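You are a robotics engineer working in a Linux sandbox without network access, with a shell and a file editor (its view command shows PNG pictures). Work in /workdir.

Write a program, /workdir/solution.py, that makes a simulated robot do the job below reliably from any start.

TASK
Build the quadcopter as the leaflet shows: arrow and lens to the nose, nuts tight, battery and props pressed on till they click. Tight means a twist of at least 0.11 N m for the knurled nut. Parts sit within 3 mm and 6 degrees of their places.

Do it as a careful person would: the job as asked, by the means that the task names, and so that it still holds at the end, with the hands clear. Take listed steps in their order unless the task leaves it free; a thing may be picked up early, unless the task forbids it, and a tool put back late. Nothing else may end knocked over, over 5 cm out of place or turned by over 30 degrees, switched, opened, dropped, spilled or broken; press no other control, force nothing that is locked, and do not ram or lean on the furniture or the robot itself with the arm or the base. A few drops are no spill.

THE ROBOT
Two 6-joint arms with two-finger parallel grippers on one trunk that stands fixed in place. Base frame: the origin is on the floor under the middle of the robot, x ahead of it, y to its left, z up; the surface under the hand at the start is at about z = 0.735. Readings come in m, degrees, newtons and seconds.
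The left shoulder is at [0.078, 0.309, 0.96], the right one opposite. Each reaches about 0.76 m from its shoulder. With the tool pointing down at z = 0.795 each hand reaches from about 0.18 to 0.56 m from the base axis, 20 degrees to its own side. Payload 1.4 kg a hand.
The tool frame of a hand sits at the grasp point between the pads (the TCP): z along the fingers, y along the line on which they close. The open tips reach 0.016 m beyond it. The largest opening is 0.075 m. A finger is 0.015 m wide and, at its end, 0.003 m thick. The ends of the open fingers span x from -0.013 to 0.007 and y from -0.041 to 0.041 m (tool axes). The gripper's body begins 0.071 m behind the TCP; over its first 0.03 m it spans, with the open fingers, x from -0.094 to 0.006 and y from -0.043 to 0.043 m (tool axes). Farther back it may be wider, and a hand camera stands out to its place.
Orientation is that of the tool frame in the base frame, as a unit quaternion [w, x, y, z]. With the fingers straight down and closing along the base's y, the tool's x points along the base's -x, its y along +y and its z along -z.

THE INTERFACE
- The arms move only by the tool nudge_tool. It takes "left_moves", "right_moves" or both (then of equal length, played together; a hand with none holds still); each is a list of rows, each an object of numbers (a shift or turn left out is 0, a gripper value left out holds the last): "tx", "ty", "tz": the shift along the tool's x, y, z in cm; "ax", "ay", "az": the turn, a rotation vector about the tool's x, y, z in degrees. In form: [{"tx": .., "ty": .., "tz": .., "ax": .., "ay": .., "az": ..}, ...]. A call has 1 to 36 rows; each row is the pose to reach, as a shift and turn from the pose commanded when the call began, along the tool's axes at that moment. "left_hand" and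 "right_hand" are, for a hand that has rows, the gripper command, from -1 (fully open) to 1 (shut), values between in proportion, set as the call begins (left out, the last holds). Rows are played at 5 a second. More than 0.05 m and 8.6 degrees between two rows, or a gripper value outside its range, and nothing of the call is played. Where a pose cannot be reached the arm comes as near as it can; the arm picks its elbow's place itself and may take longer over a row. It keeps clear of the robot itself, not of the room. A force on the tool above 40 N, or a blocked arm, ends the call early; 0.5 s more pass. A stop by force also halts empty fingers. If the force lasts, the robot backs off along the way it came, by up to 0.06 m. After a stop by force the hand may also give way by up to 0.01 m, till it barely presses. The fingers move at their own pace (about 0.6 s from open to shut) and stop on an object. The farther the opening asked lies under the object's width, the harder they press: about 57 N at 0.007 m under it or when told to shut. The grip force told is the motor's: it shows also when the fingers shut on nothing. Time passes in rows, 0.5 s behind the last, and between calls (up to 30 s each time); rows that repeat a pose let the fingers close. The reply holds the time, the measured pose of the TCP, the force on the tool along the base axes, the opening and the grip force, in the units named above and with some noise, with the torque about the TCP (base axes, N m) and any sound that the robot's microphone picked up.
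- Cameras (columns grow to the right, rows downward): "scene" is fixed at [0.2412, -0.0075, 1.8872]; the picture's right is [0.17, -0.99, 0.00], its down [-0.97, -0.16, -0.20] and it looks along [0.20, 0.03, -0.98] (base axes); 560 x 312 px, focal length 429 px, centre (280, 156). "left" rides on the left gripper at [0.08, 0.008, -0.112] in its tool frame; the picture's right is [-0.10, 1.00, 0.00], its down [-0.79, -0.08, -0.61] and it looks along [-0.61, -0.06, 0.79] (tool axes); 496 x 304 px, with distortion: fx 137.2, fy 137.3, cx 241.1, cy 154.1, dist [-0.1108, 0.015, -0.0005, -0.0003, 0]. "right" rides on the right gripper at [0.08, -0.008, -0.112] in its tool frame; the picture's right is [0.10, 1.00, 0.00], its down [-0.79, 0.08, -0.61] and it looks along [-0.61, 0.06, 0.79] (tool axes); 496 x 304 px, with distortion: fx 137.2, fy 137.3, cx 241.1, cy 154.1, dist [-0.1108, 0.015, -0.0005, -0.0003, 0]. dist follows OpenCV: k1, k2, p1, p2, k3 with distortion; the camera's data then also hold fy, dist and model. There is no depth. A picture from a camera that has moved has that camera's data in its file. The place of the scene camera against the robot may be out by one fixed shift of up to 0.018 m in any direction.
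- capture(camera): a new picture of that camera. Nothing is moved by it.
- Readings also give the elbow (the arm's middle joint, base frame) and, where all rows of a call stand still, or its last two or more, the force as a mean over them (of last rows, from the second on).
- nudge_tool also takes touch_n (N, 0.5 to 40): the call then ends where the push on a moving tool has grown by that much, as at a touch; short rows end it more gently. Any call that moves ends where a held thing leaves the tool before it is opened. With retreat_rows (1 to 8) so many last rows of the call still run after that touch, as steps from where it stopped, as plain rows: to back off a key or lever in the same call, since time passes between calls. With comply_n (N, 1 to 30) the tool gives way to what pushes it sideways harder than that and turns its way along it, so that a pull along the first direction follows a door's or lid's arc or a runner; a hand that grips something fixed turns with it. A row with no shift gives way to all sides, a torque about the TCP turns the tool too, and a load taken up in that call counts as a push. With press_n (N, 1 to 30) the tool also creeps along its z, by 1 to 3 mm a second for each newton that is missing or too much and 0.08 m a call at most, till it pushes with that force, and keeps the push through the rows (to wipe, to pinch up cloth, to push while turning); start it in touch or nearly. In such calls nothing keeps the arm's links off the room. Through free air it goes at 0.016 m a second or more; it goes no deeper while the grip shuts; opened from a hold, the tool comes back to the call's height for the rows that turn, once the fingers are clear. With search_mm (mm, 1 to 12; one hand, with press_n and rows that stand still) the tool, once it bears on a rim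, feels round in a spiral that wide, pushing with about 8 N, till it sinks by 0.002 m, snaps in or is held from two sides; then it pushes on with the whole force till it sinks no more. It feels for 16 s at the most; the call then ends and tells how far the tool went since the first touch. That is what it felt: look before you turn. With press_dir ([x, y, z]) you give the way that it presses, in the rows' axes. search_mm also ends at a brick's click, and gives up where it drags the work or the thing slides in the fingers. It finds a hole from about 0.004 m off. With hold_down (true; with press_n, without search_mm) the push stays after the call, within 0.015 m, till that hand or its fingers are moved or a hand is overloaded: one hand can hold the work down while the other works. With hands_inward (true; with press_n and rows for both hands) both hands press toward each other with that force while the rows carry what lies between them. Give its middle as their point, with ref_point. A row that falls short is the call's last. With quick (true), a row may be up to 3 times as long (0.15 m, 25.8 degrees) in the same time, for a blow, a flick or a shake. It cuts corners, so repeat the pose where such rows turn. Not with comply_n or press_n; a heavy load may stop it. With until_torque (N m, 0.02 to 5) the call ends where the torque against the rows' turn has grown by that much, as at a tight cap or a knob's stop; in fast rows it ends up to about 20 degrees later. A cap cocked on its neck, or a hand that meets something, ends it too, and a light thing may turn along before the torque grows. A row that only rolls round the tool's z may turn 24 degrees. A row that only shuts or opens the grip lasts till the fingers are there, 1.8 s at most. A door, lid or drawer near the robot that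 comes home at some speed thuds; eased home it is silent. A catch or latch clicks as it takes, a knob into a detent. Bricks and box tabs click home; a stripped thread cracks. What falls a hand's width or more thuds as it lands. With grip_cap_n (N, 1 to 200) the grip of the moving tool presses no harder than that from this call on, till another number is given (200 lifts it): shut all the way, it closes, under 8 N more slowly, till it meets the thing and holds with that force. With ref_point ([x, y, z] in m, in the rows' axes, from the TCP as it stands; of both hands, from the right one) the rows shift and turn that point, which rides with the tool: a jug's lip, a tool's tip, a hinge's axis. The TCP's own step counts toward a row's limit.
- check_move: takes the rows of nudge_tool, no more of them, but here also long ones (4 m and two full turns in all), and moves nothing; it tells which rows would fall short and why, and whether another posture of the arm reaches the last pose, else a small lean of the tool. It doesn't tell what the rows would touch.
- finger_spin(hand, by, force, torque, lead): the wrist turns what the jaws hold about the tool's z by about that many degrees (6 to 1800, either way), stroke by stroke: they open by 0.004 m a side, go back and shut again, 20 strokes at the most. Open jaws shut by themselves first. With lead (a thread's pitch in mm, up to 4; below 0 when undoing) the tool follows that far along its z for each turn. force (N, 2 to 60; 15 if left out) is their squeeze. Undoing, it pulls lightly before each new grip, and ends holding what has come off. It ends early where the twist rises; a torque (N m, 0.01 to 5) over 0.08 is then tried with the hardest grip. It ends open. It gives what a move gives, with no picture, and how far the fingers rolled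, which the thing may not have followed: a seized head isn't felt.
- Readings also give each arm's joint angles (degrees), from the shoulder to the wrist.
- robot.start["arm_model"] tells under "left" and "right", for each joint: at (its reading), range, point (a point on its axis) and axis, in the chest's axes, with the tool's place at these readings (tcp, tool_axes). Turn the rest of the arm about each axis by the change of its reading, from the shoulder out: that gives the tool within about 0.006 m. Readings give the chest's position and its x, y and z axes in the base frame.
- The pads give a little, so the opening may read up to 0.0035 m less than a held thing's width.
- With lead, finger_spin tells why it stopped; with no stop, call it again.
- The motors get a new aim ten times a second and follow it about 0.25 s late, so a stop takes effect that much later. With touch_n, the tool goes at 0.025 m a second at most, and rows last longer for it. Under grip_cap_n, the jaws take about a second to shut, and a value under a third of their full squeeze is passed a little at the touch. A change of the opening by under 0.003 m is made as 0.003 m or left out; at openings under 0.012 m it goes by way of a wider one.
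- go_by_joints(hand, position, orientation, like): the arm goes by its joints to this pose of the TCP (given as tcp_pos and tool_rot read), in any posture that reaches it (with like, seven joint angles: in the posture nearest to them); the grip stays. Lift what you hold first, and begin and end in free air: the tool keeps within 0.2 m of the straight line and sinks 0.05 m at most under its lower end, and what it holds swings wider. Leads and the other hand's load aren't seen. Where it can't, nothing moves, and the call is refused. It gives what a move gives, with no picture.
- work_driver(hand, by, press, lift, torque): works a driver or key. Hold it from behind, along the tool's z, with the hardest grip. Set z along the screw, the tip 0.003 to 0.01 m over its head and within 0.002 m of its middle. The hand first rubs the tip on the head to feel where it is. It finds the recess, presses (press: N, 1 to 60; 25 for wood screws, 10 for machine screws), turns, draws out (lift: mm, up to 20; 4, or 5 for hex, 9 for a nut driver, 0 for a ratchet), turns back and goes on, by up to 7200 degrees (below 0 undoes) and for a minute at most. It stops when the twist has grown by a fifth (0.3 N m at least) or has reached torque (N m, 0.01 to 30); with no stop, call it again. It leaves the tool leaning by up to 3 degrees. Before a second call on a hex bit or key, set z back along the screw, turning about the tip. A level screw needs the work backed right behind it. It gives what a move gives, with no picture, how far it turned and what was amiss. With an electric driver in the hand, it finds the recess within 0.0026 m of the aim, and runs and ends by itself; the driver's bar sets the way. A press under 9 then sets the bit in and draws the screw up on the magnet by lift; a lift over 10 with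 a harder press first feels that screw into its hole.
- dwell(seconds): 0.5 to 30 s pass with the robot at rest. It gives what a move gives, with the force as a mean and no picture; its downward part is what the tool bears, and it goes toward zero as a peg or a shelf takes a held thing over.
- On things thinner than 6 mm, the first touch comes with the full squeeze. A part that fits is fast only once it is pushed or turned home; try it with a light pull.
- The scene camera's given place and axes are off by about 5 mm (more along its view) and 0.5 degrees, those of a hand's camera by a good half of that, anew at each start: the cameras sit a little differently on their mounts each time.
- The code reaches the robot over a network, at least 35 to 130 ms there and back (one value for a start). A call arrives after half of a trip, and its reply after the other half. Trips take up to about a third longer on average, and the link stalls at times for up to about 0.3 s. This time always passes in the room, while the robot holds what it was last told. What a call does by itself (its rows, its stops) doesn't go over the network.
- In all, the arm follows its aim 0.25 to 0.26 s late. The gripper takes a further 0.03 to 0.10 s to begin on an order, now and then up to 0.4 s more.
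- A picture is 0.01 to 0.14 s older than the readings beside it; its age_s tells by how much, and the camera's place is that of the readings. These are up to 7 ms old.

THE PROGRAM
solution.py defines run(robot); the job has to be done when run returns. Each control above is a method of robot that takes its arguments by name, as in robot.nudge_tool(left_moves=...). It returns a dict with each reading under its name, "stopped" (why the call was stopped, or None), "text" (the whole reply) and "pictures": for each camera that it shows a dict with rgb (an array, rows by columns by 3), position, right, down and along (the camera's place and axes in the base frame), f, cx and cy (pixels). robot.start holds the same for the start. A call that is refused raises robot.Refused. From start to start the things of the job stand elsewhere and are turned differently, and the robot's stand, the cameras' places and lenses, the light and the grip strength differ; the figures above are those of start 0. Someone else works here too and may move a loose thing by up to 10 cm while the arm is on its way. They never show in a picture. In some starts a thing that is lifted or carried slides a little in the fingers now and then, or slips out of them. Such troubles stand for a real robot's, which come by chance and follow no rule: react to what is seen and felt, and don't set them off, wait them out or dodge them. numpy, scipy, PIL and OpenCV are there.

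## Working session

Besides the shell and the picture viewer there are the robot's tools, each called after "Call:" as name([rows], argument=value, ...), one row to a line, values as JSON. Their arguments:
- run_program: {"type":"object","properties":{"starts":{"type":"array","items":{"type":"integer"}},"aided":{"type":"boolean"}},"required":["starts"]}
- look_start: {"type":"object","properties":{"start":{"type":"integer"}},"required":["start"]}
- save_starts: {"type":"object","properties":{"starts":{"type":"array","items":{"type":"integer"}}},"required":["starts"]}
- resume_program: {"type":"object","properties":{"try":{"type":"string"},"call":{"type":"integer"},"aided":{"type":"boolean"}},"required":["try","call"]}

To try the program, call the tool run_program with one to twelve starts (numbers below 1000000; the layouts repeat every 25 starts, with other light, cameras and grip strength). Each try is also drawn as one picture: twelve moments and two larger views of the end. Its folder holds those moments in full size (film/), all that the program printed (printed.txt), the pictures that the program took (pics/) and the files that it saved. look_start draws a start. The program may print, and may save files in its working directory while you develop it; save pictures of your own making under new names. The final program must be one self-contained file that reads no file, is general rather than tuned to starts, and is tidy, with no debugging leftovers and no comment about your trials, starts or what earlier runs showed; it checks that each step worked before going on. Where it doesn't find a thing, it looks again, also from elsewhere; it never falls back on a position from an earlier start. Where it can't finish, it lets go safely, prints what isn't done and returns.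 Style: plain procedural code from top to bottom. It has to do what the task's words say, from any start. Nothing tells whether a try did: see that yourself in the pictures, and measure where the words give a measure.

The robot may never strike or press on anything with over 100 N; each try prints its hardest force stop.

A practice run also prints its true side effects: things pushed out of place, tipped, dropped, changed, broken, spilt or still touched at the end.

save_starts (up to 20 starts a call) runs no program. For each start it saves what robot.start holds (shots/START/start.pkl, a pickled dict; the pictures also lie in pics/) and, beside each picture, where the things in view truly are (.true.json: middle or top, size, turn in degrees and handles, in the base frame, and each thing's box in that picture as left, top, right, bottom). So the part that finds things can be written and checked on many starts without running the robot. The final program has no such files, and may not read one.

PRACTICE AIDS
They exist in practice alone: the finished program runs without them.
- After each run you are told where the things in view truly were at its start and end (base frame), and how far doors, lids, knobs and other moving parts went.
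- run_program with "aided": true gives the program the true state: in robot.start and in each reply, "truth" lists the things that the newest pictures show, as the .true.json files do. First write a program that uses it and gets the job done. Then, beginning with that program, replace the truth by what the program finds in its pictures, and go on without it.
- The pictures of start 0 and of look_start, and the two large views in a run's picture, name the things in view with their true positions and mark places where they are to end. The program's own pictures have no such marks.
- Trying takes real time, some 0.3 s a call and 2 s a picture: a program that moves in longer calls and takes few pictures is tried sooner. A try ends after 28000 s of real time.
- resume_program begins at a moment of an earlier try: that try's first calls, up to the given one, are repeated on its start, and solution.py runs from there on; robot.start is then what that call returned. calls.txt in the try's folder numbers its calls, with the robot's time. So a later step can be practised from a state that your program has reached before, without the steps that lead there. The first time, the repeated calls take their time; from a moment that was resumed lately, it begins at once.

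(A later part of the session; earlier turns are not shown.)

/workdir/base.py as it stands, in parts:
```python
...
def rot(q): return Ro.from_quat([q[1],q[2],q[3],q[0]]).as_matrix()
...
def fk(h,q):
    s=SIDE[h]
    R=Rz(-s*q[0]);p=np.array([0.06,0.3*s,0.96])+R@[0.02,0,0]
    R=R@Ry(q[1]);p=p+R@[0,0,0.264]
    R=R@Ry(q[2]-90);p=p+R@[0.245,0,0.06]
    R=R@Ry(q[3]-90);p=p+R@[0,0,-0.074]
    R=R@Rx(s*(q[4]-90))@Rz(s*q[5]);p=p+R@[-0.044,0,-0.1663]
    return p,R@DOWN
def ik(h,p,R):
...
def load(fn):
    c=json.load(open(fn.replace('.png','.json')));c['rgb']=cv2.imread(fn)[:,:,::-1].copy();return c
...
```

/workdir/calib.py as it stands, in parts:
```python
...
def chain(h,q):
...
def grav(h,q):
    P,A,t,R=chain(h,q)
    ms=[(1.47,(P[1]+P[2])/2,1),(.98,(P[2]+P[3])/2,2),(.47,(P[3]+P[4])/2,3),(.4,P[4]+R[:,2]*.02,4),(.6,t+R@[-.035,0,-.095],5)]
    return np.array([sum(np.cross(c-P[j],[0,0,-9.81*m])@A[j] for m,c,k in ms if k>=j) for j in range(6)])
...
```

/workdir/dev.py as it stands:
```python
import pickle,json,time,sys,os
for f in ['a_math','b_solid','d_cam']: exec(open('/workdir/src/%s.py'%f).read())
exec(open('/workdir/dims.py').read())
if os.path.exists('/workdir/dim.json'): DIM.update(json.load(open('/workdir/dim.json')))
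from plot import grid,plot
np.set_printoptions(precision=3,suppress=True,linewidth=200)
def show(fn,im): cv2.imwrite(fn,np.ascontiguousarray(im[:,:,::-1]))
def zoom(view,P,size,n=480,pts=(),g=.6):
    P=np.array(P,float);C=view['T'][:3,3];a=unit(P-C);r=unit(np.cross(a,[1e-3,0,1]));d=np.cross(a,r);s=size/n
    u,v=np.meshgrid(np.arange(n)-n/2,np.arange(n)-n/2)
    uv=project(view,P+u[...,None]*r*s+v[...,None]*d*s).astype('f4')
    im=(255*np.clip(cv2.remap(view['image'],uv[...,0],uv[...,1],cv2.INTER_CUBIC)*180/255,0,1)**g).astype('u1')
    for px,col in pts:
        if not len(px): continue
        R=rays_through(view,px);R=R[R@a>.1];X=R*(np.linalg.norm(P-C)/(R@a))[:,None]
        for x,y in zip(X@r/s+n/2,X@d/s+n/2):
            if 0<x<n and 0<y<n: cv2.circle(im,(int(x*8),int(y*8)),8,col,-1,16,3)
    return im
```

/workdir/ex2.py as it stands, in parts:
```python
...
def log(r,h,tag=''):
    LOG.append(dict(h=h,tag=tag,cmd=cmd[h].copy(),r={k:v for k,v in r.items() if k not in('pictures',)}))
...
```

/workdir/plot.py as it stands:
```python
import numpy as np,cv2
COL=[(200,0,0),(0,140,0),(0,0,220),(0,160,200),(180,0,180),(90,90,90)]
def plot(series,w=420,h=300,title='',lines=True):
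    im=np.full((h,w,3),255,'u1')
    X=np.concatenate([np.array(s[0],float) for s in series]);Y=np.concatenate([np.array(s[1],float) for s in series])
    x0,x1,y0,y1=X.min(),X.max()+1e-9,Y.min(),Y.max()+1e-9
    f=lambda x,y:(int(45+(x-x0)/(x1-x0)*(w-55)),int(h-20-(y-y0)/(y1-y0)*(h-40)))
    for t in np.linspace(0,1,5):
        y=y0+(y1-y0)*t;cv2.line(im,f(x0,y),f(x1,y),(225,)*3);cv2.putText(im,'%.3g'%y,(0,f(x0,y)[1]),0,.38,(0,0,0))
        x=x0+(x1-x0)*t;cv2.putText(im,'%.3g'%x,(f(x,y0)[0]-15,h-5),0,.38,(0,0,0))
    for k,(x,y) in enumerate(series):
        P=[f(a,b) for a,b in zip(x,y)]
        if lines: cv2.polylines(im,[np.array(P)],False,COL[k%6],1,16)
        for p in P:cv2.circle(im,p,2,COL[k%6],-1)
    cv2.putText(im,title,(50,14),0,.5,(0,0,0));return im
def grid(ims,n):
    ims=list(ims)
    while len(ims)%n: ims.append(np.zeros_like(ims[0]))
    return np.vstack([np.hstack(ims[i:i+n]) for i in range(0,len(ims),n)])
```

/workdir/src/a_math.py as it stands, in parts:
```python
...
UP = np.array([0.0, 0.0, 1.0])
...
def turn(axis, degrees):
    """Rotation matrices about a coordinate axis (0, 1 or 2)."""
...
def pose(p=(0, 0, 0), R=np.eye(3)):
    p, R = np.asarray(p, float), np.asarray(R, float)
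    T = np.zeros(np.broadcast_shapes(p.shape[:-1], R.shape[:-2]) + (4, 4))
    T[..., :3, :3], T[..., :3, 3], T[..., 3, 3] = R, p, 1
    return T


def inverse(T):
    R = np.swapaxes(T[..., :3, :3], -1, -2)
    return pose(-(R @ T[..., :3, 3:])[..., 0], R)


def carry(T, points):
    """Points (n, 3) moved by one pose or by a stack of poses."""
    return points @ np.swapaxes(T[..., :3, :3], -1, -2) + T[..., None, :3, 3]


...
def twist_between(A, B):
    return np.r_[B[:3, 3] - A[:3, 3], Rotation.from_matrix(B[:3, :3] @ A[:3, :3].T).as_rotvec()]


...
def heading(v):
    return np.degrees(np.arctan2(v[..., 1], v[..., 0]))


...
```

View /workdir/runs/006_start28/film.png

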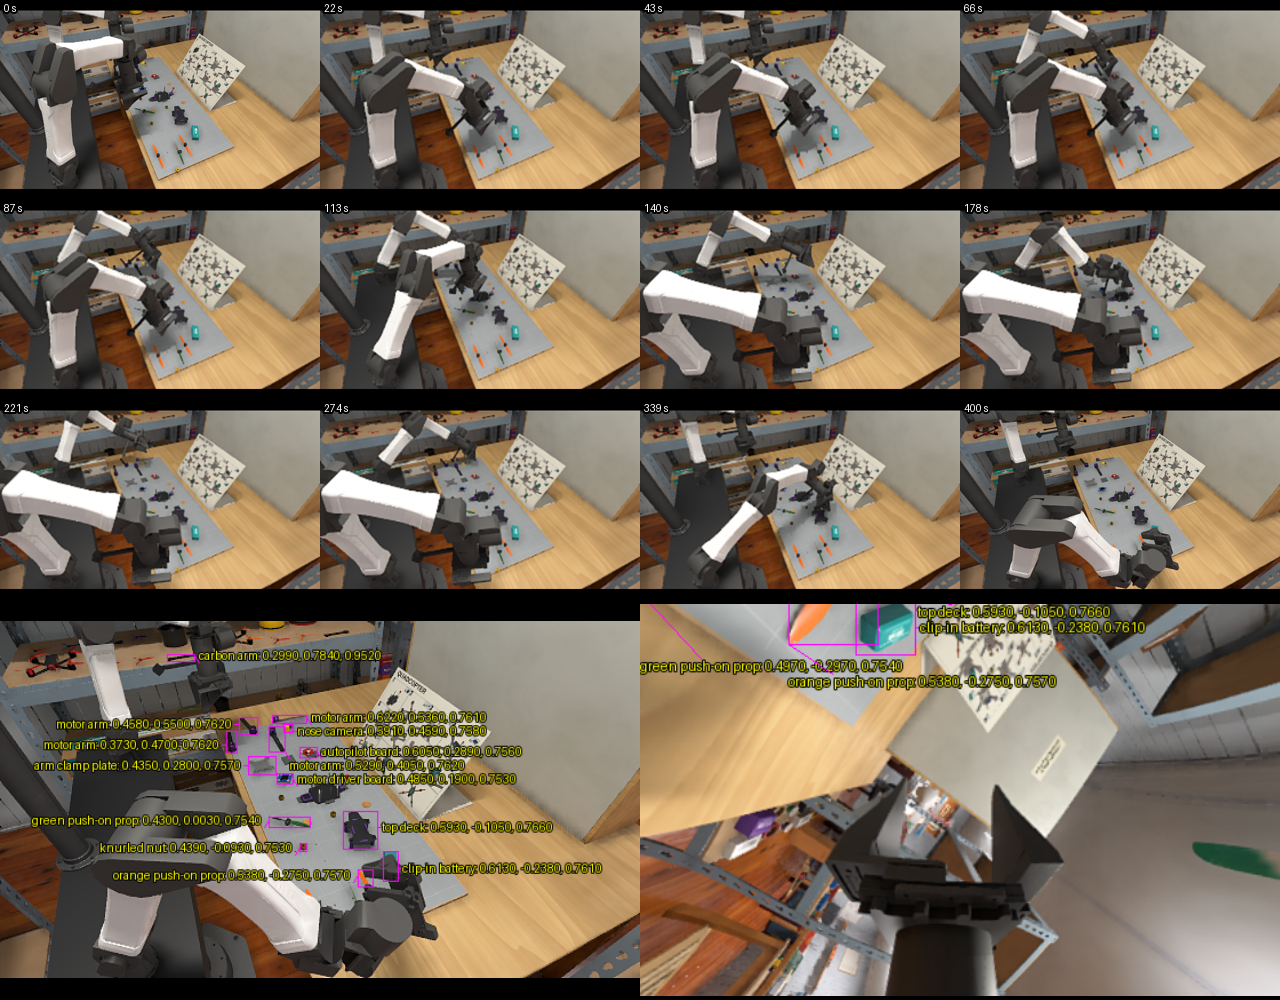

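```bash
cd /workdir && cat ba28.py baf.py ex3.py t2.py; python3 -c "
import pickle
s=pickle.load(open('shots/0/start.pkl','rb'))
for k,v in s.items():
    if k=='pictures':
        for c,p in v.items(): print(c,{a:(b if a!='rgb' else b.shape) for a,b in p.items()})
    else: print(k,v)
"
```

```text
from ba import *
import base
S=pickle.load(open('survey28.pkl','rb'))
views=[]
for e in S[26:]:
    v=make_view(e['true']);v['T0']=v['T'].copy();v['sig']=[1e-3]*3+[.006]*3;h=e['h']
    v['tool']=inverse(make_view(e['pic'])['T'])@pose(e['r'][h+'_tcp_pos'],base.rot(e['r'][h+'_tool_rot']));views.append(v)
Z=.747;loose=[2e-3]*3+[.1]*3
th=dict(mat=thing('mat',[.575,.08,Z],sig=[1e-5]*6),frame=thing('frame',[.575,.08,Z],sig=[3e-4,3e-4,1e-5,1e-4,1e-4,.005]),table=dict(thing('table',[0,0,0]),parent='mat'),
 a1=thing('arm',[.529,.405,Z],90,off=(39,0,0)),a2=thing('arm',[.373,.47,Z],-96,off=(39,0,0)),a3=thing('arm',[.458,.55,Z],-82,off=(39,0,0)),
 clamp=thing('clamp',[.435,.28,.756]),blue=thing('blue',[.485,.19,.749],149,sig=loose),red=thing('red',[.605,.289,.752],118+90,sig=loose),cam=thing('camera',[.591,.459,Z],74+90,off=(-5.5,0,0)),
 deck=thing('deck',[.593,-.105,Z],168+90,off=(-13,0,0)),batt=thing('battery',[.613,-.238,Z],152+90),n1=thing('nut',[.449,-.368,Z]),n2=thing('nut',[.439,-.093,Z]),n3=thing('nut',[.56,-.017,Z]),n4=thing('nut',[.446,.108,Z]),
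 o1=thing('orange',[.4,-.275,Z],90),o2=thing('orange',[.538,-.275,Z],90),g1=thing('green',[.497,-.297,.754],R=turn(2,83)@turn(0,90),off=(0,0,10),sig=loose))
for n in 'a1 a2 a3 clamp cam deck batt n1 n2 n3 n4 o1 o2'.split(): th[n]['sig']=(2e-4,2e-4,1e-4,1e-3,1e-3,.01)
ba(views,th,['mx','my'],rounds=((6,3),(4,1.5)))
free=[k for k in DIM if k not in 'cri asr nl r2x f3x tabr0 tabf0 fx bw rw nw nh tl tw th uh gh ht ash ct dch dy cx uc tc nc'.split()]
ba(views,th,free,rounds=((4,2),(3,1),(2,.7),(2,.5),(2,.5)));json.dump(DIM,open('dim_new.json','w'))
for n,t in th.items(): print(n,(twist_between(t['T0'],t['T'])*([1e3]*3+[57.3]*3)).round(1),end='; ')

pickle.dump((views,th),open('ba28.pkl','wb'))
from ba import *
import base
views=[]
def add(r,h,pic,o):
    q=np.array(r[h+'_joint angles'])[[0,1,3,4,5,6]];p,R=base.fk(h,q)
    v=make_view(pic);v['T']=inverse(pose(r[h+'_tcp_pos'],R))@v['T'];v['T0']=v['T'].copy();v['sig']=[2.5e-3]*3+[.007]*3;v['only']=['f%d'%o,'table'];views.append(v)
for s in range(30):
    r=pickle.load(open(f'shots/{s}/start.pkl','rb'))
    for h in base.SIDE: add(r,h,r['pictures'][h],74.9)
L=[e for e in pickle.load(open('runs/008_start28/log.pkl','rb')) if 'pic' in e]
for e in L[:4]: add(e['r'],'left',e['pic'],e['r']['left_opening']*1e3+.01)
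th={'f%d'%o:thing('f%d'%o,[0,0,0],sig=[1e-6]*6) for o in (74.9,55.9,37.9,19)};th['table']=thing('back',[0,0,0],sig=[1e-6]*6)
ba(views,th,rounds=((10,3),(6,2)))
sd=ba(views,th,[k for k in DIM if k[0]=='F' and k not in('Fz',)],rounds=((6,2),(4,1.5),(3,1),(3,1),(2,.7),(2,.5),(2,.5)),sig0=1.5)
D=np.array([twist_between(v['T0'],v['T'])*([1e3]*3+[57.3]*3) for v in views]);print(D[:60].mean(0),D[:60].std(0),sd[:6]*([1e3]*3+[57.3]*3));print(D[56:58],D[60:])
json.dump(DIM,open('dim_new.json','w'))
show('v/a.png',grid([overlay(views[i],[0,0,-.015],.15) for i in (0,3,17,35,54,56,61,63)],4))
def look_q(h,C,P):
    t,Rc,c=CAMT[h];best=None
    for tilt in range(0,125,10):
      for daz in range(-100,101,10):
        for roll in range(-120,121,10):
            R=radial(h,P,tilt,roll,daz);p=C-R@t
            X=(R@Rc).T@(P-C);u,v=X[:2]/max(X[2],1e-6)
            if X[2]<0 or abs(u)>1.3 or v<-0.8 or v>max(-0.35,abs(u)-0.9): continue
            H=p+HULL@R.T
            if H[:,2].min()<0.81:continue
            d=np.linalg.norm(H[:,None]-OTHER[None],axis=2).min()
            if d<0.075: continue
            cost=u*u*0.5+(v+0.55)**2
            if best and cost>best[0]:continue
            q,m,sl=ik(h,p,R)
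            if m<3 or sl<0.004:continue
            best=(cost,q)

def run(robot):
    global OTHER
    init(robot)
    for h in SIDE: sync(robot,h,*fk(h,cmd[h]))
    h='left';rs=np.random.RandomState(0)
    p=np.array([.55,.15,.86]);q=ik(h,p,radial(h,p,30))[0]
    jmove(robot,h,q)
    for d,n,hold in [(3,1,0),(3,1,2),(3,4,2),(3,10,2),(1.8,1,2)]:
        for sg in (1,-1):
            for k in range(6):
                s=sg*np.array([1,1,-1,1,-1,1.])
                t=q+rs.uniform(-.5,.5,6)
                a=t-s*d*np.array([.6,1.3,1,1,1,1])
                r=robot.nudge_tool(**{h+'_moves':rows_for(h,[(cmd[h]+a)/2,a,a])});cmd[h]=a
                r=robot.nudge_tool(**{h+'_moves':rows_for(h,[a+(t-a)*(i+1)/n for i in range(n)]+[t]*hold)});cmd[h]=t;log(r,h,'rep %g %d %d %d'%(d,n,hold,sg))
    jmove(robot,h,ik(h,[.3,.43,1.0],DOWN)[0])
    h='right'
    P=np.array([.40,-.12,.88])
    for k,(roll,grip) in enumerate([(0,-1),(0,1),(90,-1),(-90,0)]):
        R=radial(h,P,10,roll);q,m,sl=ik(h,P,R);print(m,sl)
        r=settle(robot,h,q);r=jmove(robot,h,cmd[h],hold=5,right_hand=grip)
        p,R=fk(h,meas(r,h));OTHER=p+HULL@R.T
        for C,T in [(P+[-.04,.13,0.02],P+[0,0,.02]),(P+R@[.08,0,-.11]+[-0.03,.14,0],P+R@[.05,0,-.09])][:2 if k in(0,2) else 1]:
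            q=look_q('left',C,T)
            if q is None: print('none',k);continue
            r=settle(robot,'left',q);c=robot.capture(camera='left')['pictures']['left'];LOG[-1]['pic']=c;LOG[-1]['tag']='hand%d'%k
        sync(robot,'left',[.3,.43,1.0],DOWN)
    h='left';p=np.array([.42,.1,.83]);jmove(robot,h,ik(h,p,radial(h,p,10))[0])
    for g in (-1,-.5,0,.5,1):
        r=jmove(robot,h,cmd[h],hold=5,left_hand=g);LOG[-1]['pic']=robot.capture(camera=h)['pictures'][h];LOG[-1]['tag']='own'
    jmove(robot,h,ik(h,[.3,.43,1.0],DOWN)[0])
    r=robot.nudge_tool(left_moves=[dict(tz=-3.*i) for i in range(1,8)]);print(r['text'],r['stopped'])
    pickle.dump(LOG,open('log.pkl','wb'))
from dev import *
import base,calib
from scipy.optimize import least_squares
O=pickle.load(open('poses28.pkl','rb'))
for h in base.SIDE:
    E=[e for e in O if e['h']==h]
    for e in E:
        Tt=pose(e['r'][h+'_tcp_pos'],base.rot(e['r'][h+'_tool_rot']));e['M']=inverse(Tt)@e['read']
    M=pose(np.mean([e['M'][:3,3] for e in E],0),Rotation.from_matrix([e['M'][:3,:3] for e in E]).mean().as_matrix())
    print(h,M[:3,3],np.std([twist_between(M,e['M']) for e in E],0)*([1e3]*3+[57.3]*3))
    for e in E:
        T=e['read']@inverse(M);e['q']=base.ik(h,T[:3,3],T[:3,:3])[0];e['g']=calib.grav(h,e['q']);e['dir']=np.clip((e['cmd']-e['q'])/np.array([.35,1.4,.9,.8,.65,.6]),-1,1)
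    print('q-reading',np.mean([e['q']-np.array(e['r'][h+'_joint angles'])[calib.JI] for e in E],0),np.std([e['q']-np.array(e['r'][h+'_joint angles'])[calib.JI] for e in E],0))
    def res(x):
        return np.array([twist_between(pose(*base.fk(h,e['q']+x[:6]+x[12:18]*e['g']+x[18:24]*np.tanh(e['g']/.03)+x[24:30]*e['dir']+x[30:36]*(e['q']-E[0]['q'])/57))@nudged(M,x[6:12]*([1e-3]*3+[1/57.3]*3)),e['true']) for e in E])
    W=1/np.hypot([e['sd'] for e in E],[3e-4]*3+[1e-3]*3)
    for name,sig in [('off',[3]*12+[0]*24),('sag',[3]*12+[0,1,1,1,1,1]+[0]*18),('sag+bl',[3]*12+[0,1,1,1,1,1]+[0,0,0,.5,.5,.5]+[0]*12),('sag+dir',[3]*12+[0,1,1,1,1,1]+[0]*6+[.5]*6+[0]*6),('all',[3]*12+[0,1,1,1,1,1]+[0,0,0,.5,.5,.5]+[.5]*6+[0]*6),('gain',[3]*12+[0,1,1,1,1,1]+[0,0,0,.5,.5,.5]+[.5]*6+[1]*6)]:
        sig=np.array(sig,float);r=least_squares(lambda y:np.r_[(res(y*sig)*W).ravel(),y],np.zeros(36),loss='soft_l1');x=r.x*sig
        print(name,round(r.cost),np.median(abs(res(x)),0)*1.48*([1e3]*3+[57.3]*3));print('   ',x.round(2))
    sig=np.array([3]*12+[0,1,1,1,1,1]+[0]*18,float);x=least_squares(lambda y:np.r_[(res(y*sig)*W).ravel(),y],np.zeros(36),loss='soft_l1').x*sig
    for e,r in zip(E,res(x)):
        f=lambda dq:pose(*base.fk(h,e['q']+dq))@M
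        J=np.array([twist_between(f(0),f(d*.01))/.01 for d in np.eye(6)]).T
        Wt=np.array([1/4e-4]*3+[1/1.5e-3]*3);dq=np.linalg.solve((J.T*Wt**2)@J+np.eye(6)/.2**2,(J.T*Wt**2)@r)
        print('R',e['tag'],e['q'][0].round(1),(e['cmd']-e['q']).round(1),dq.round(2),((r-J@dq)*([1e3]*3+[57.3]*3)).round(1))
stopped None
text time_s: 0.0
left_tcp_pos: [0.2827, 0.4304, 0.9907]
left_tool_rot: [-0.007, -0.005, 1.0, 0.003]
left_wrist_force: [0.7, -0.3, -0.9]
left_ft_torque: [-0.02, -0.03, 0.0]
left_opening: 0.0749
left_grip_force: 0.0
left_joint angles: [-25.8, 6.0, 0.0, 96.0, 78.6, 90.6, -25.2]
left_elbow: [0.1031, 0.3209, 1.223]
right_tcp_pos: [0.298, -0.1475, 1.0004]
right_tool_rot: [-0.003, -0.005, 1.0, 0.004]
right_wrist_force: [0.2, -0.2, 0.0]
right_ft_torque: [0.02, 0.0, 0.01]
right_opening: 0.0749
right_grip_force: 0.0
right_joint angles: [28.2, 10.9, 0.0, 88.0, 81.1, 89.4, 27.6]
right_elbow: [0.1219, -0.2671, 1.2189]
chest position: [0.0001, 0.0001, 0.96]
chest axes: [[1.0, 0.0, 0.0], [0.0, 1.0, 0.0], [0.0, 0.0, 1.0]]
time_s 0.0
left_tcp_pos [0.2827, 0.4304, 0.9907]
left_tool_rot [-0.007, -0.005, 1.0, 0.003]
left_wrist_force [0.7, -0.3, -0.9]
left_ft_torque [-0.02, -0.03, 0.0]
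left_opening 0.0749
left_grip_force 0.0
left_joint angles [-25.8, 6.0, 0.0, 96.0, 78.6, 90.6, -25.2]
left_elbow [0.1031, 0.3209, 1.223]
right_tcp_pos [0.298, -0.1475, 1.0004]
right_tool_rot [-0.003, -0.005, 1.0, 0.004]
right_wrist_force [0.2, -0.2, 0.0]
right_ft_torque [0.02, 0.0, 0.01]
right_opening 0.0749
right_grip_force 0.0
right_joint angles [28.2, 10.9, 0.0, 88.0, 81.1, 89.4, 27.6]
right_elbow [0.1219, -0.2671, 1.2189]
chest position [0.0001, 0.0001, 0.96]
chest axes [[1.0, 0.0, 0.0], [0.0, 1.0, 0.0], [0.0, 0.0, 1.0]]
scene {'position': array([ 0.2412, -0.0075,  1.8872]), 'right': array([ 0.1665, -0.986 ,  0.    ]), 'down': array([-0.9654, -0.163 , -0.2036]), 'along': array([ 0.2008,  0.0339, -0.9791]), 'f': 428.6, 'cx': 280.0, 'cy': 156.0, 'age_s': 0.054, 'rgb': (312, 560, 3)}
right {'position': array([ 0.2178, -0.1578,  1.1125]), 'right': array([-0.1061,  0.9943,  0.0112]), 'down': array([0.7907, 0.0776, 0.6072]), 'along': array([ 0.6028,  0.0732, -0.7945]), 'f': 137.2, 'cx': 241.1, 'cy': 154.1, 'fy': 137.3, 'dist': array([-0.1108,  0.015 , -0.0005, -0.0003,  0.    ]), 'model': 'radial', 'age_s': 0.037, 'rgb': (304, 496, 3)}
left {'position': array([0.2047, 0.4373, 1.1032]), 'right': array([0.0889, 0.9961, 0.0054]), 'down': array([ 0.7966, -0.0744,  0.5999]), 'along': array([ 0.5979, -0.049 , -0.8001]), 'f': 137.2, 'cx': 241.1, 'cy': 154.1, 'fy': 137.3, 'dist': array([-0.1108,  0.015 , -0.0005, -0.0003,  0.    ]), 'model': 'radial', 'age_s': 0.036, 'rgb': (304, 496, 3)}
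arm_model {'left': {'at': [-25.78, 5.96, 0.0, 96.03, 78.6, 90.62, -25.21], 'range': [[-148.0, 173.0], [-88.0, 118.0], [0.0, 0.0], [2.0, 175.0], [-88.0, 88.0], [2.0, 178.0], [-118.0, 118.0]], 'point': [[0.06, 0.3, -0.0409], [0.078, 0.3087, 0.0], [0.078, 0.3087, 0.0], [0.1027, 0.3206, 0.2626], [0.3297, 0.4303, 0.2704], [0.3646, 0.4471, 0.196], [0.3285, 0.4301, 0.1611]], 'axis': [[0.0, 0.0, -1.0], [-0.435, 0.9005, 0.0], [0.0, 0.0, 0.0], [-0.435, 0.9005, 0.0], [-0.435, 0.9005, 0.0], [0.9004, 0.4349, -0.0102], [0.0138, -0.0053, 0.9999]], 'slides': [False, False, False, False, False, False, False], 'tcp': [0.2827, 0.4304, 0.0307], 'tool_axes': [[-0.9999, -0.01, 0.0138], [-0.01, 0.9999, 0.0054], [-0.0138, 0.0053, -0.9999]]}, 'right': {'at': [28.18, 10.91, 0.0, 88.04, 81.14, 89.38, 27.6], 'range': [[-148.0, 173.0], [-88.0, 118.0], [0.0, 0.0], [2.0, 175.0], [-88.0, 88.0], [2.0, 178.0], [-118.0, 118.0]], 'point': [[0.06, -0.3, -0.0409], [0.0776, -0.2905, 0.0], [0.0776, -0.2905, 0.0], [0.1217, -0.2669, 0.2592], [0.3432, -0.1482, 0.2804], [0.3779, -0.1296, 0.2063], [0.3429, -0.148, 0.1711]], 'axis': [[0.0, 0.0, 1.0], [-0.4723, 0.8814, 0.0], [0.0, 0.0, 0.0], [-0.4723, 0.8814, 0.0], [-0.4723, 0.8814, 0.0], [-0.8814, -0.4723, 0.0016], [-0.0065, 0.0087, -0.9999]], 'slides': [False, False, False, False, False, False, False], 'tcp': [0.298, -0.1473, 0.0404], 'tool_axes': [[-0.9999, -0.0103, 0.0064], [-0.0102, 0.9999, 0.0088], [-0.0065, 0.0087, -0.9999]]}}
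```

```bash
cd /workdir && cat > t.py <<'EOF'
import pickle,numpy as np,base,calib
np.set_printoptions(precision=3,suppress=True,linewidth=200)
for run in ('006','007','008'):
  L=pickle.load(open(f'runs/{run}_start28/log.pkl','rb'))
  for h in base.SIDE:
    X=[];Y=[];V=[]
    for e in L:
        if e['h']!=h: continue
        r=e['r'];q=base.ik(h,r[h+'_tcp_pos'],base.rot(r[h+'_tool_rot']))[0]
        P,A,t,R=calib.chain(h,q)
        J=np.c_[np.cross(A,t-P),A]
        w=np.r_[r[h+'_wrist_force'],r[h+'_ft_torque']]
        X.append(np.radians(e['cmd']-q));Y.append(J@w)
    X=np.array(X);Y=np.array(Y)
    if len(X)<20: continue
    print(run,h,len(X))
    for j in range(6):
        m=abs(X[:,j])<np.radians(2.5)
        k=np.polyfit(X[m,j],Y[m,j],1);print('  ',j,k,np.std(Y[m,j]-np.polyval(k,X[m,j])),np.corrcoef(X[m,j],Y[m,j])[0,1])
print(L[5]['r']['text'])
EOF
python3 t.py
```

```text
006 left 145
   0 [-12.467   0.047] 0.29684876796693116 -0.24077018166962866
   1 [-5.239 -0.037] 0.3555900321366376 -0.309393212292884
   2 [-24.838  -0.052] 0.36690461365926874 -0.6538352091462893
   3 [-4.158  0.019] 0.3692327430876488 -0.21066495269566474
   4 [ 0.036 -0.019] 0.11406816851586198 0.004605107866598626
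   5 [-1.972  0.005] 0.0430826548008259 -0.5170251061742591
006 right 124
   0 [-16.786  -0.023] 0.24159593577865784 -0.37061370400633425
   1 [-3.463 -0.095] 0.34913330366043827 -0.1990247275270214
   2 [-27.132  -0.094] 0.3277240341513905 -0.7119060033130493
   3 [-2.756 -0.055] 0.3278718770248929 -0.1502885987810719
   4 [0.683 0.008] 0.10563055785249348 0.0890958903087734
   5 [-1.457 -0.001] 0.04722549454629916 -0.36278339947112753
007 left 329
   0 [-8.286  0.013] 0.230972481347222 -0.1997341060172454
   1 [-5.206 -0.024] 0.263749626727177 -0.21798860005768822
   2 [-14.966  -0.026] 0.3003304798332404 -0.374291638348413
   3 [-5.711 -0.015] 0.19561706561045494 -0.25149114739476286
   4 [-1.985  0.001] 0.08835944972856877 -0.14543118882807046
   5 [-0.789  0.003] 0.031513515362252324 -0.1371663331612697
007 right 21
   0 [-10.937  -0.024] 0.057561978327522106 -0.9686191417073585
   1 [-511.925    0.058] 0.0 nan
   2 [515.467   0.079] 0.0 nan
   3 [3.754 0.092] 0.024225845497003667 0.9287416353243734
   4 [0.789 0.009] 0.07853230764365142 0.08469890006127746
   5 [ 7.085 -0.004] 0.0 nan
008 left 74
   0 [-13.874   0.009] 0.27666178012224013 -0.25624910930964334
   1 [6.647 0.076] 0.295413376716822 0.4890999878290787
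   2 [-39.943  -0.223] 0.30661157820302304 -0.8938919251924404
   3 [25.791 -0.041] 0.28706891488827185 0.8138490802778242
   4 [-3.228 -0.005] 0.1001968995534079 -0.3434701443926342
   5 [-1.952  0.005] 0.03261773829483756 -0.5573613538230201
time_s: 10.1
left_tcp_pos: [0.5549, 0.1523, 0.8679]
left_tool_rot: [0.274, 0.145, 0.95, -0.034]
left_wrist_force: [-2.2, 0.7, -0.5]
left_ft_torque: [0.0, -0.04, 0.01]
left_opening: 0.0749
left_grip_force: 0.2
left_joint angles: [16.9, 38.5, 0.0, 81.8, 27.7, 90.6, -0.6]
left_elbow: [0.2361, 0.2459, 1.1671]
right_tcp_pos: [0.3169, -0.0998, 0.963]
right_tool_rot: [0.001, -0.008, 1.0, -0.001]
right_wrist_force: [0.2, 0.1, 0.8]
right_ft_torque: [0.0, -0.01, 0.0]
right_opening: 0.0749
right_grip_force: 0.0
right_joint angles: [33.8, 19.8, 0.0, 85.1, 75.1, 90.1, 32.9]
right_elbow: [0.1511, -0.2392, 1.208]
left joints allow a turn about the tool's z of: [120.0, -120.0]
chest position: [-0.0002, 0.0001, 0.96]
chest axes: [[1.0, 0.0, 0.0], [0.0, 1.0, 0.0], [0.0, 0.0, 1.0]]/workdir/t.py:19: RankWarning: Polyfit may be poorly conditioned
  k=np.polyfit(X[m,j],Y[m,j],1);print('  ',j,k,np.std(Y[m,j]-np.polyval(k,X[m,j])),np.corrcoef(X[m,j],Y[m,j])[0,1])
numpy/lib/_function_base_impl.py:3057: RuntimeWarning: Degrees of freedom <= 0 for slice
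  c = cov(x, y, rowvar, dtype=dtype)
numpy/lib/_function_base_impl.py:2914: RuntimeWarning: divide by zero encountered in divide
  c *= np.true_divide(1, fact)
numpy/lib/_function_base_impl.py:2914: RuntimeWarning: invalid value encountered in multiply
  c *= np.true_divide(1, fact)
/workdir/t.py:19: RankWarning: Polyfit may be poorly conditioned
  k=np.polyfit(X[m,j],Y[m,j],1);print('  ',j,k,np.std(Y[m,j]-np.polyval(k,X[m,j])),np.corrcoef(X[m,j],Y[m,j])[0,1])
/workdir/t.py:19: RankWarning: Polyfit may be poorly conditioned
  k=np.polyfit(X[m,j],Y[m,j],1);print('  ',j,k,np.std(Y[m,j]-np.polyval(k,X[m,j])),np.corrcoef(X[m,j],Y[m,j])[0,1])
```

```bash
cd /workdir && cat > src/e_arm.py <<'EOF'
# ---------------------------------------------------------------- the arms' geometry

SIDE = {'left': 1, 'right': -1}
JOINTS = [0, 1, 3, 4, 5, 6]
LOWEST = np.array([-148, -88, 2, -88, 2, -118.0])
HIGHEST = np.array([173, 118, 175, 88, 178, 118.0])
UPPER_ARM, FOREARM, ELBOW_STEP, WRIST_LINK = 0.264, 0.245, 0.06, 0.074
WRIST_IN_TOOL = np.array([-0.044, 0, -0.1663])
DOWN = np.diag([-1.0, 1, -1])


def shoulder(hand):
    return np.array([0.06, 0.3 * SIDE[hand], 0.96])


def chain(hand, q):
    """For joint angles in degrees: a point on each joint's axis, the axes, and the tool's pose (base frame)."""
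    s, q = SIDE[hand], np.moveaxis(np.asarray(q, float), -1, 0)
    R1 = turn(2, -s * q[0])
    R2, R3, R4 = (R1 @ turn(1, a) for a in (q[1], q[1] + q[2] - 90, q[1] + q[2] + q[3] - 180))
    R6 = R4 @ turn(0, s * (q[4] - 90)) @ turn(2, s * q[5]) @ DOWN
    p2 = shoulder(hand) + 0.02 * R1[..., 0]
    p3 = p2 + UPPER_ARM * R2[..., 2]
    p4 = p3 + R3 @ [FOREARM, 0, ELBOW_STEP]
    p5 = p4 - WRIST_LINK * R4[..., 2]
    points = np.stack([p2 - 0.02 * R1[..., 0], p2, p3, p4, p5, p5], -2)
    axes = np.stack([-s * R1[..., 2], R1[..., 1], R1[..., 1], R1[..., 1], s * R4[..., 0], -s * R6[..., 2]], -2)
    return points, axes, pose(p5 - R6 @ WRIST_IN_TOOL, R6)


def tool_at(hand, q):
    return chain(hand, q)[2]


def joint_slopes(hand, q, point=None):
    """How a point of the tool (its TCP if none is given) shifts and turns for each degree of each joint."""
    points, axes, T = chain(hand, q)
    point = T[:3, 3] if point is None else point
    return np.radians(np.c_[np.cross(axes, point - points), axes]).T


def joints_for(hand, T):
    """Joint angles for tool poses, and how many degrees they keep from limits and a stretched elbow."""
    s, R = SIDE[hand], T[..., :3, :3]
    wrist = T[..., :3, 3] + R @ WRIST_IN_TOOL - shoulder(hand)
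    swing = heading(wrist)
    R = turn(2, -swing) @ R @ DOWN
    pitch = np.arctan2(R[..., 0, 2], R[..., 2, 2])
    pitch -= 2 * np.pi * (pitch > 2)
    side = -np.arcsin(np.clip(R[..., 1, 2], -1, 1))
    roll = np.arctan2(R[..., 1, 0], R[..., 1, 1])
    x = np.hypot(wrist[..., 0], wrist[..., 1]) - 0.02 + WRIST_LINK * np.sin(pitch)
    z = wrist[..., 2] + WRIST_LINK * np.cos(pitch)
    lower = np.hypot(FOREARM, ELBOW_STEP)
    bend = np.arccos(np.clip((x * x + z * z - UPPER_ARM ** 2 - lower ** 2) / (2 * UPPER_ARM * lower), -1, 1))
    q2 = np.arctan2(x, z) - np.arctan2(lower * np.sin(bend), UPPER_ARM + lower * np.cos(bend))
    q3 = bend + np.arctan2(ELBOW_STEP, FOREARM)
    q = np.degrees(np.stack([-s * np.radians(swing), q2, q3, pitch - q2 - q3 + np.pi, np.pi / 2 + s * side,
                             s * roll], -1))
    spare = np.minimum(np.minimum(q - LOWEST, HIGHEST - q).min(-1), np.degrees(bend) - 12)
    return q, np.minimum(spare, 70 - abs(np.degrees(side)))


def weight_torques(hand, q):
    """About what the links' weight puts on each joint, in N m."""
    points, axes, T = chain(hand, q)
    centres = np.r_[(points[1:4] + points[2:5]) / 2, carry(T, np.array([[-0.044, 0, -0.146], [-0.035, 0, -0.095]]))]
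    weights = np.outer([1.47, 0.98, 0.47, 0.4, 0.6], -9.81 * UP)
    return np.array([(np.cross(centres - points[j], weights)[max(j - 1, 0):] @ axes[j]).sum() for j in range(6)])
EOF
cat > t.py <<'EOF'
from dev import *
exec(open('src/e_arm.py').read())
import base,calib
rs=np.random.RandomState(0)
for h in SIDE:
    q=rs.uniform([-60,0,40,-60,40,-110],[60,80,150,60,140,110],(5,6))
    T=tool_at(h,q);print(abs(T[2]-pose(*base.fk(h,q[2]))).max(),abs(joints_for(h,T)[0]-q).max())
    J=joint_slopes(h,q[0]);print(abs(J-np.array([twist_between(T[0],tool_at(h,q[0]+d*1e-3))*1e3 for d in np.eye(6)]).T).max(),weight_torques(h,q[0])-calib.grav(h,q[0]))
for s in range(0,30,4):
    r=pickle.load(open(f'shots/{s}/start.pkl','rb'));print(r['chest position'],r['arm_model']['left']['point'][0],r['left_tcp_pos'],r['right_tcp_pos'])
EOF
python3 t.py
```

```text
2.220446049250313e-16 7.105427357601002e-14
6.951368555470697e-08 [0.     0.0002 0.0002 0.0002 0.0002 0.    ]
3.3306690738754696e-16 2.842170943040401e-14
6.898788156299747e-08 [ 0.      0.0003  0.0003  0.0003  0.0008 -0.    ]
[0.0001, 0.0001, 0.96] [0.06, 0.3, -0.0409] [0.2827, 0.4304, 0.9907] [0.298, -0.1475, 1.0004]
[0.0001, -0.0, 0.9599] [0.06, 0.3, -0.0409] [0.3023, 0.2563, 1.0312] [0.2895, -0.4144, 0.9595]
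[0.0, -0.0, 0.96] [0.06, 0.3, -0.0409] [0.3141, 0.1042, 0.9641] [0.2345, -0.4939, 1.0073]
[0.0001, 0.0001, 0.9599] [0.06, 0.3, -0.0409] [0.3157, 0.1015, 0.9633] [0.3092, -0.12, 0.9625]
[0.0, 0.0001, 0.9599] [0.06, 0.3, -0.0409] [0.2913, 0.1647, 1.0065] [0.2703, -0.0678, 1.0142]
[0.0, 0.0, 0.9599] [0.06, 0.3, -0.0409] [0.2744, 0.4462, 1.0172] [0.3468, -0.1863, 0.9627]
[-0.0001, -0.0, 0.96] [0.06, 0.3, -0.0409] [0.2791, 0.4345, 0.9888] [0.2947, -0.5527, 0.9636]
[-0.0002, 0.0001, 0.96] [0.06, 0.3, -0.0409] [0.3452, 0.2404, 0.9624] [0.317, -0.1, 0.963]
```

```bash
cd /workdir && mkdir -p exp && cat > exp/c1.py <<'EOF'
import pickle
LOG=[];CMD={}
def read(r,h): return joints_for(h,pose(r[h+'_tcp_pos'],tool_at(h,np.array(r[h+'_joint angles'])[JOINTS])[:3,:3]))[0]
def play(robot,h,qs,tag='',**kw):
    T0=tool_at(h,CMD[h]);rows=[]
    for q in qs:
        D=inverse(T0)@tool_at(h,q);rows.append(dict(zip(('tx','ty','tz','ax','ay','az'),map(float,np.r_[D[:3,3]*100,Rotation.from_matrix(D[:3,:3]).as_rotvec(degrees=True)]))))
    r=robot.nudge_tool(**{h+'_moves':rows},**kw);CMD[h]=np.array(qs[-1]);LOG.append(dict(tag=tag,h=h,cmd=CMD[h],r=r))
    if r['stopped']: print(tag,'STOP',r['stopped'])
    return r
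def sync(robot,h,q):
    T=tool_at(h,q);w=Rotation.from_matrix(T[:3,:3]).as_quat()
    r=robot.go_by_joints(hand=h,position=list(map(float,T[:3,3])),orientation=[float(w[i]) for i in(3,0,1,2)]);CMD[h]=np.array(q);return r
def radial(h,p,tilt,roll=0):
    return pose(p,turn(2,heading(np.array(p)-shoulder(h)))@turn(1,-tilt)@turn(2,roll)@DOWN)
def run(robot):
    h='right'
    sync(robot,h,joints_for(h,radial(h,[.42,-.48,.9],0))[0])
    play(robot,h,[CMD[h]]*4,right_hand=1)
    for name,x,tilt,roll in (('a',.42,0,0),('b',.56,25,0),('c',.65,40,0),('d',.56,25,90)):
        at=lambda z:joints_for(h,radial(h,[x,-.48,z],tilt,roll))[0]
        sync(robot,h,at(.82))
        play(robot,h,[at(z) for z in np.linspace(.81,.775,6)]+[at(.775)]*2,name)
        for z in np.arange(.77,.66,-.006):
            r=play(robot,h,[at(z)]*3,name)
            if r['stopped'] or np.linalg.norm(r[h+'_wrist_force'])>30: break
        z0=z
        for z in np.arange(z0+.01,.79,.01): r=play(robot,h,[at(z)]*3,name+'up')
        play(robot,h,[at(.8),at(.82),at(.82)])
        play(robot,h,[at(z) for z in np.linspace(.81,.76,6)]+[at(.76)]*2,name+'p0')
        T=tool_at(h,CMD[h]);d=list(map(float,T[:3,:3].T@-UP))
        for n in (8,20,30):
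            r=play(robot,h,[CMD[h]]*15,name+'p%d'%n,press_n=n,press_dir=d)
            if name=='b': print(r['text'])
        r=play(robot,h,[CMD[h]]*3,name+'after')
        r=play(robot,h,[at(z) for z in (.78,.8,.82,.84,.84,.84)],name+'lift')
    for tilt in (62,):
        at=lambda z:joints_for(h,radial(h,[.68,-.48,z],tilt,0))[0]
        sync(robot,h,at(.84))
        for z in np.arange(.83,.74,-.005):
            r=play(robot,h,[at(z)]*3,'cam')
            if r['stopped'] or np.linalg.norm(r[h+'_wrist_force'])>15: break
        LOG[-1]['pic']=robot.capture(camera=h)['pictures'][h]
        play(robot,h,[at(z) for z in (.78,.8,.82,.84,.84,.84)])
    pickle.dump(LOG,open('log.pkl','wb'))
EOF
cat src/a_math.py src/e_arm.py exp/c1.py > solution.py
```

```text
(no output)
```

Call:
run_program(starts=[28])

```text
start 28: the program ran to its end; ended at 248 s after 167 calls; force stops 1, the hardest at 40 N; side effects: none; picture: runs/009_start28/film.png
truly, at the start (base frame, m): motor arm middle [0.373, 0.47, 0.762], turned -96.0 degrees; motor arm middle [0.458, 0.55, 0.762], turned -82.0 degrees; motor arm middle [0.529, 0.405, 0.762], turned 90.0 degrees; motor arm middle [0.622, 0.536, 0.761], turned 169.0 degrees; arm clamp plate middle [0.435, 0.28, 0.757], turned -90.0 degrees; motor driver board middle [0.485, 0.19, 0.753], turned 149.0 degrees; autopilot board middle [0.605, 0.289, 0.756], turned 118.0 degrees; nose camera middle [0.591, 0.459, 0.758], turned 74.0 degrees; top deck middle [0.593, -0.105, 0.766], turned 168.0 degrees; knurled nut middle [0.449, -0.368, 0.753], turned -106.0 degrees; knurled nut middle [0.439, -0.093, 0.753], turned -116.0 degrees; clip-in battery middle [0.613, -0.238, 0.761], turned 152.0 degrees; orange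 push-on prop middle [0.4, -0.275, 0.757], turned -90.0 degrees; green push-on prop middle [0.497, -0.297, 0.754], turned 83.0 degrees; orange push-on prop middle [0.538, -0.275, 0.757], turned -90.0 degrees; green push-on prop middle [0.43, 0.003, 0.754], turned -41.0 degrees
truly, at the end (base frame, m): motor arm middle [0.373, 0.47, 0.762], turned -96.0 degrees; motor arm middle [0.458, 0.55, 0.762], turned -82.0 degrees; motor arm middle [0.529, 0.405, 0.762], turned 90.0 degrees; motor arm middle [0.622, 0.536, 0.761], turned 169.0 degrees; arm clamp plate middle [0.435, 0.28, 0.757], turned -90.0 degrees; motor driver board middle [0.485, 0.19, 0.753], turned 149.0 degrees; autopilot board middle [0.605, 0.289, 0.756], turned 118.0 degrees; nose camera middle [0.591, 0.459, 0.758], turned 74.0 degrees; top deck middle [0.593, -0.105, 0.766], turned 168.0 degrees; knurled nut middle [0.449, -0.368, 0.753], turned -106.0 degrees; knurled nut middle [0.439, -0.093, 0.753], turned -116.0 degrees; clip-in battery middle [0.613, -0.238, 0.761], turned 152.0 degrees; orange push-on prop middle [0.4, -0.275, 0.757], turned -90.0 degrees; green push-on prop middle [0.497, -0.297, 0.754], turned 83.0 degrees; orange push-on prop middle [0.538, -0.275, 0.757], turned -90.0 degrees; green push-on prop middle [0.43, 0.003, 0.754], turned -41.0 degrees
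, 0.0, 93.2, 73.1, 89.4, 9.7]
left_elbow: [0.142, 0.2861, 1.216]
right_tcp_pos: [0.5665, -0.4815, 0.7506]
right_tool_rot: [0.221, 0.166, 0.96, -0.04]
right_wrist_force: [-4.2, 1.6, 7.7]
right_mean force: [-1.37, 0.46, 3.34]
right_ft_torque: [-0.01, 0.06, -0.03]
right_opening: 0.0
right_grip_force: 34.4
right_joint angles: [-19.7, 58.8, 0.0, 71.0, 24.2, 90.1, -0.1]
right_elbow: [0.2921, -0.383, 1.0971]
right joints allow a turn about the tool's z of: [120.0, -120.0]
chest position: [-0.0004, 0.0001, 0.9599]
chest axes: [[1.0, 0.0, 0.0002], [0.0, 1.0, -0.0001], [-0.0002, 0.0001, 1.0]]
time_s: 108.8
left_tcp_pos: [0.3452, 0.2404, 0.9624]
left_tool_rot: [-0.002, 0.003, 1.0, -0.005]
left_wrist_force: [-0.8, 0.5, 0.4]
left_mean force: [-0.02, -0.03, 0.08]
left_ft_torque: [0.01, -0.05, 0.0]
left_opening: 0.0749
left_grip_force: 0.1
left_joint angles: [10.0, 13.8, 0.0, 93.2, 73.1, 89.4, 9.7]
left_elbow: [0.142, 0.2861, 1.216]
right_tcp_pos: [0.5664, -0.4816, 0.7489]
right_tool_rot: [0.219, 0.166, 0.961, -0.04]
right_wrist_force: [-11.9, 4.4, 20.1]
right_mean force: [-9.82, 3.53, 17.31]
right_ft_torque: [0.03, 0.09, 0.01]
right_opening: 0.0
right_grip_force: 34.5
right_joint angles: [-19.7, 59.3, 0.0, 70.5, 24.6, 90.1, -0.1]
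right_elbow: [0.2919, -0.3829, 1.095]
right joints allow a turn about the tool's z of: [120.0, -120.0]
chest position: [-0.0007, 0.0003, 0.9599]
chest axes: [[1.0, 0.0, 0.0006], [0.0, 1.0, -0.0004], [-0.0006, 0.0004, 1.0]]
time_s: 112.4
left_tcp_pos: [0.3452, 0.2404, 0.9624]
left_tool_rot: [-0.002, 0.003, 1.0, -0.005]
left_wrist_force: [0.8, 0.3, 0.4]
left_mean force: [-0.09, -0.07, -0.08]
left_ft_torque: [-0.01, 0.01, 0.03]
left_opening: 0.0749
left_grip_force: 0.1
left_joint angles: [10.0, 13.8, 0.0, 93.2, 73.1, 89.4, 9.7]
left_elbow: [0.142, 0.2861, 1.216]
right_tcp_pos: [0.5668, -0.4815, 0.7479]
right_tool_rot: [0.213, 0.166, 0.962, -0.038]
right_wrist_force: [-16.8, 5.7, 29.2]
right_mean force: [-14.8, 5.38, 27.55]
right_ft_torque: [0.09, 0.17, 0.0]
right_opening: 0.0
right_grip_force: 34.8
right_joint angles: [-19.6, 60.0, 0.0, 69.0, 26.0, 90.2, -0.1]
right_elbow: [0.294, -0.384, 1.0918]
right joints allow a turn about the tool's z of: [120.0, -120.0]
chest position: [-0.0007, 0.0005, 0.9599]
chest axes: [[1.0, 0.0, 0.0009], [0.0, 1.0, -0.0006], [-0.0009, 0.0006, 1.0]]
cp30 STOP stopped in row 12 (right hand): the force on the tool passed its limit at 40 N (the readings are from after the stop); the commanded pose is now the measured one
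```

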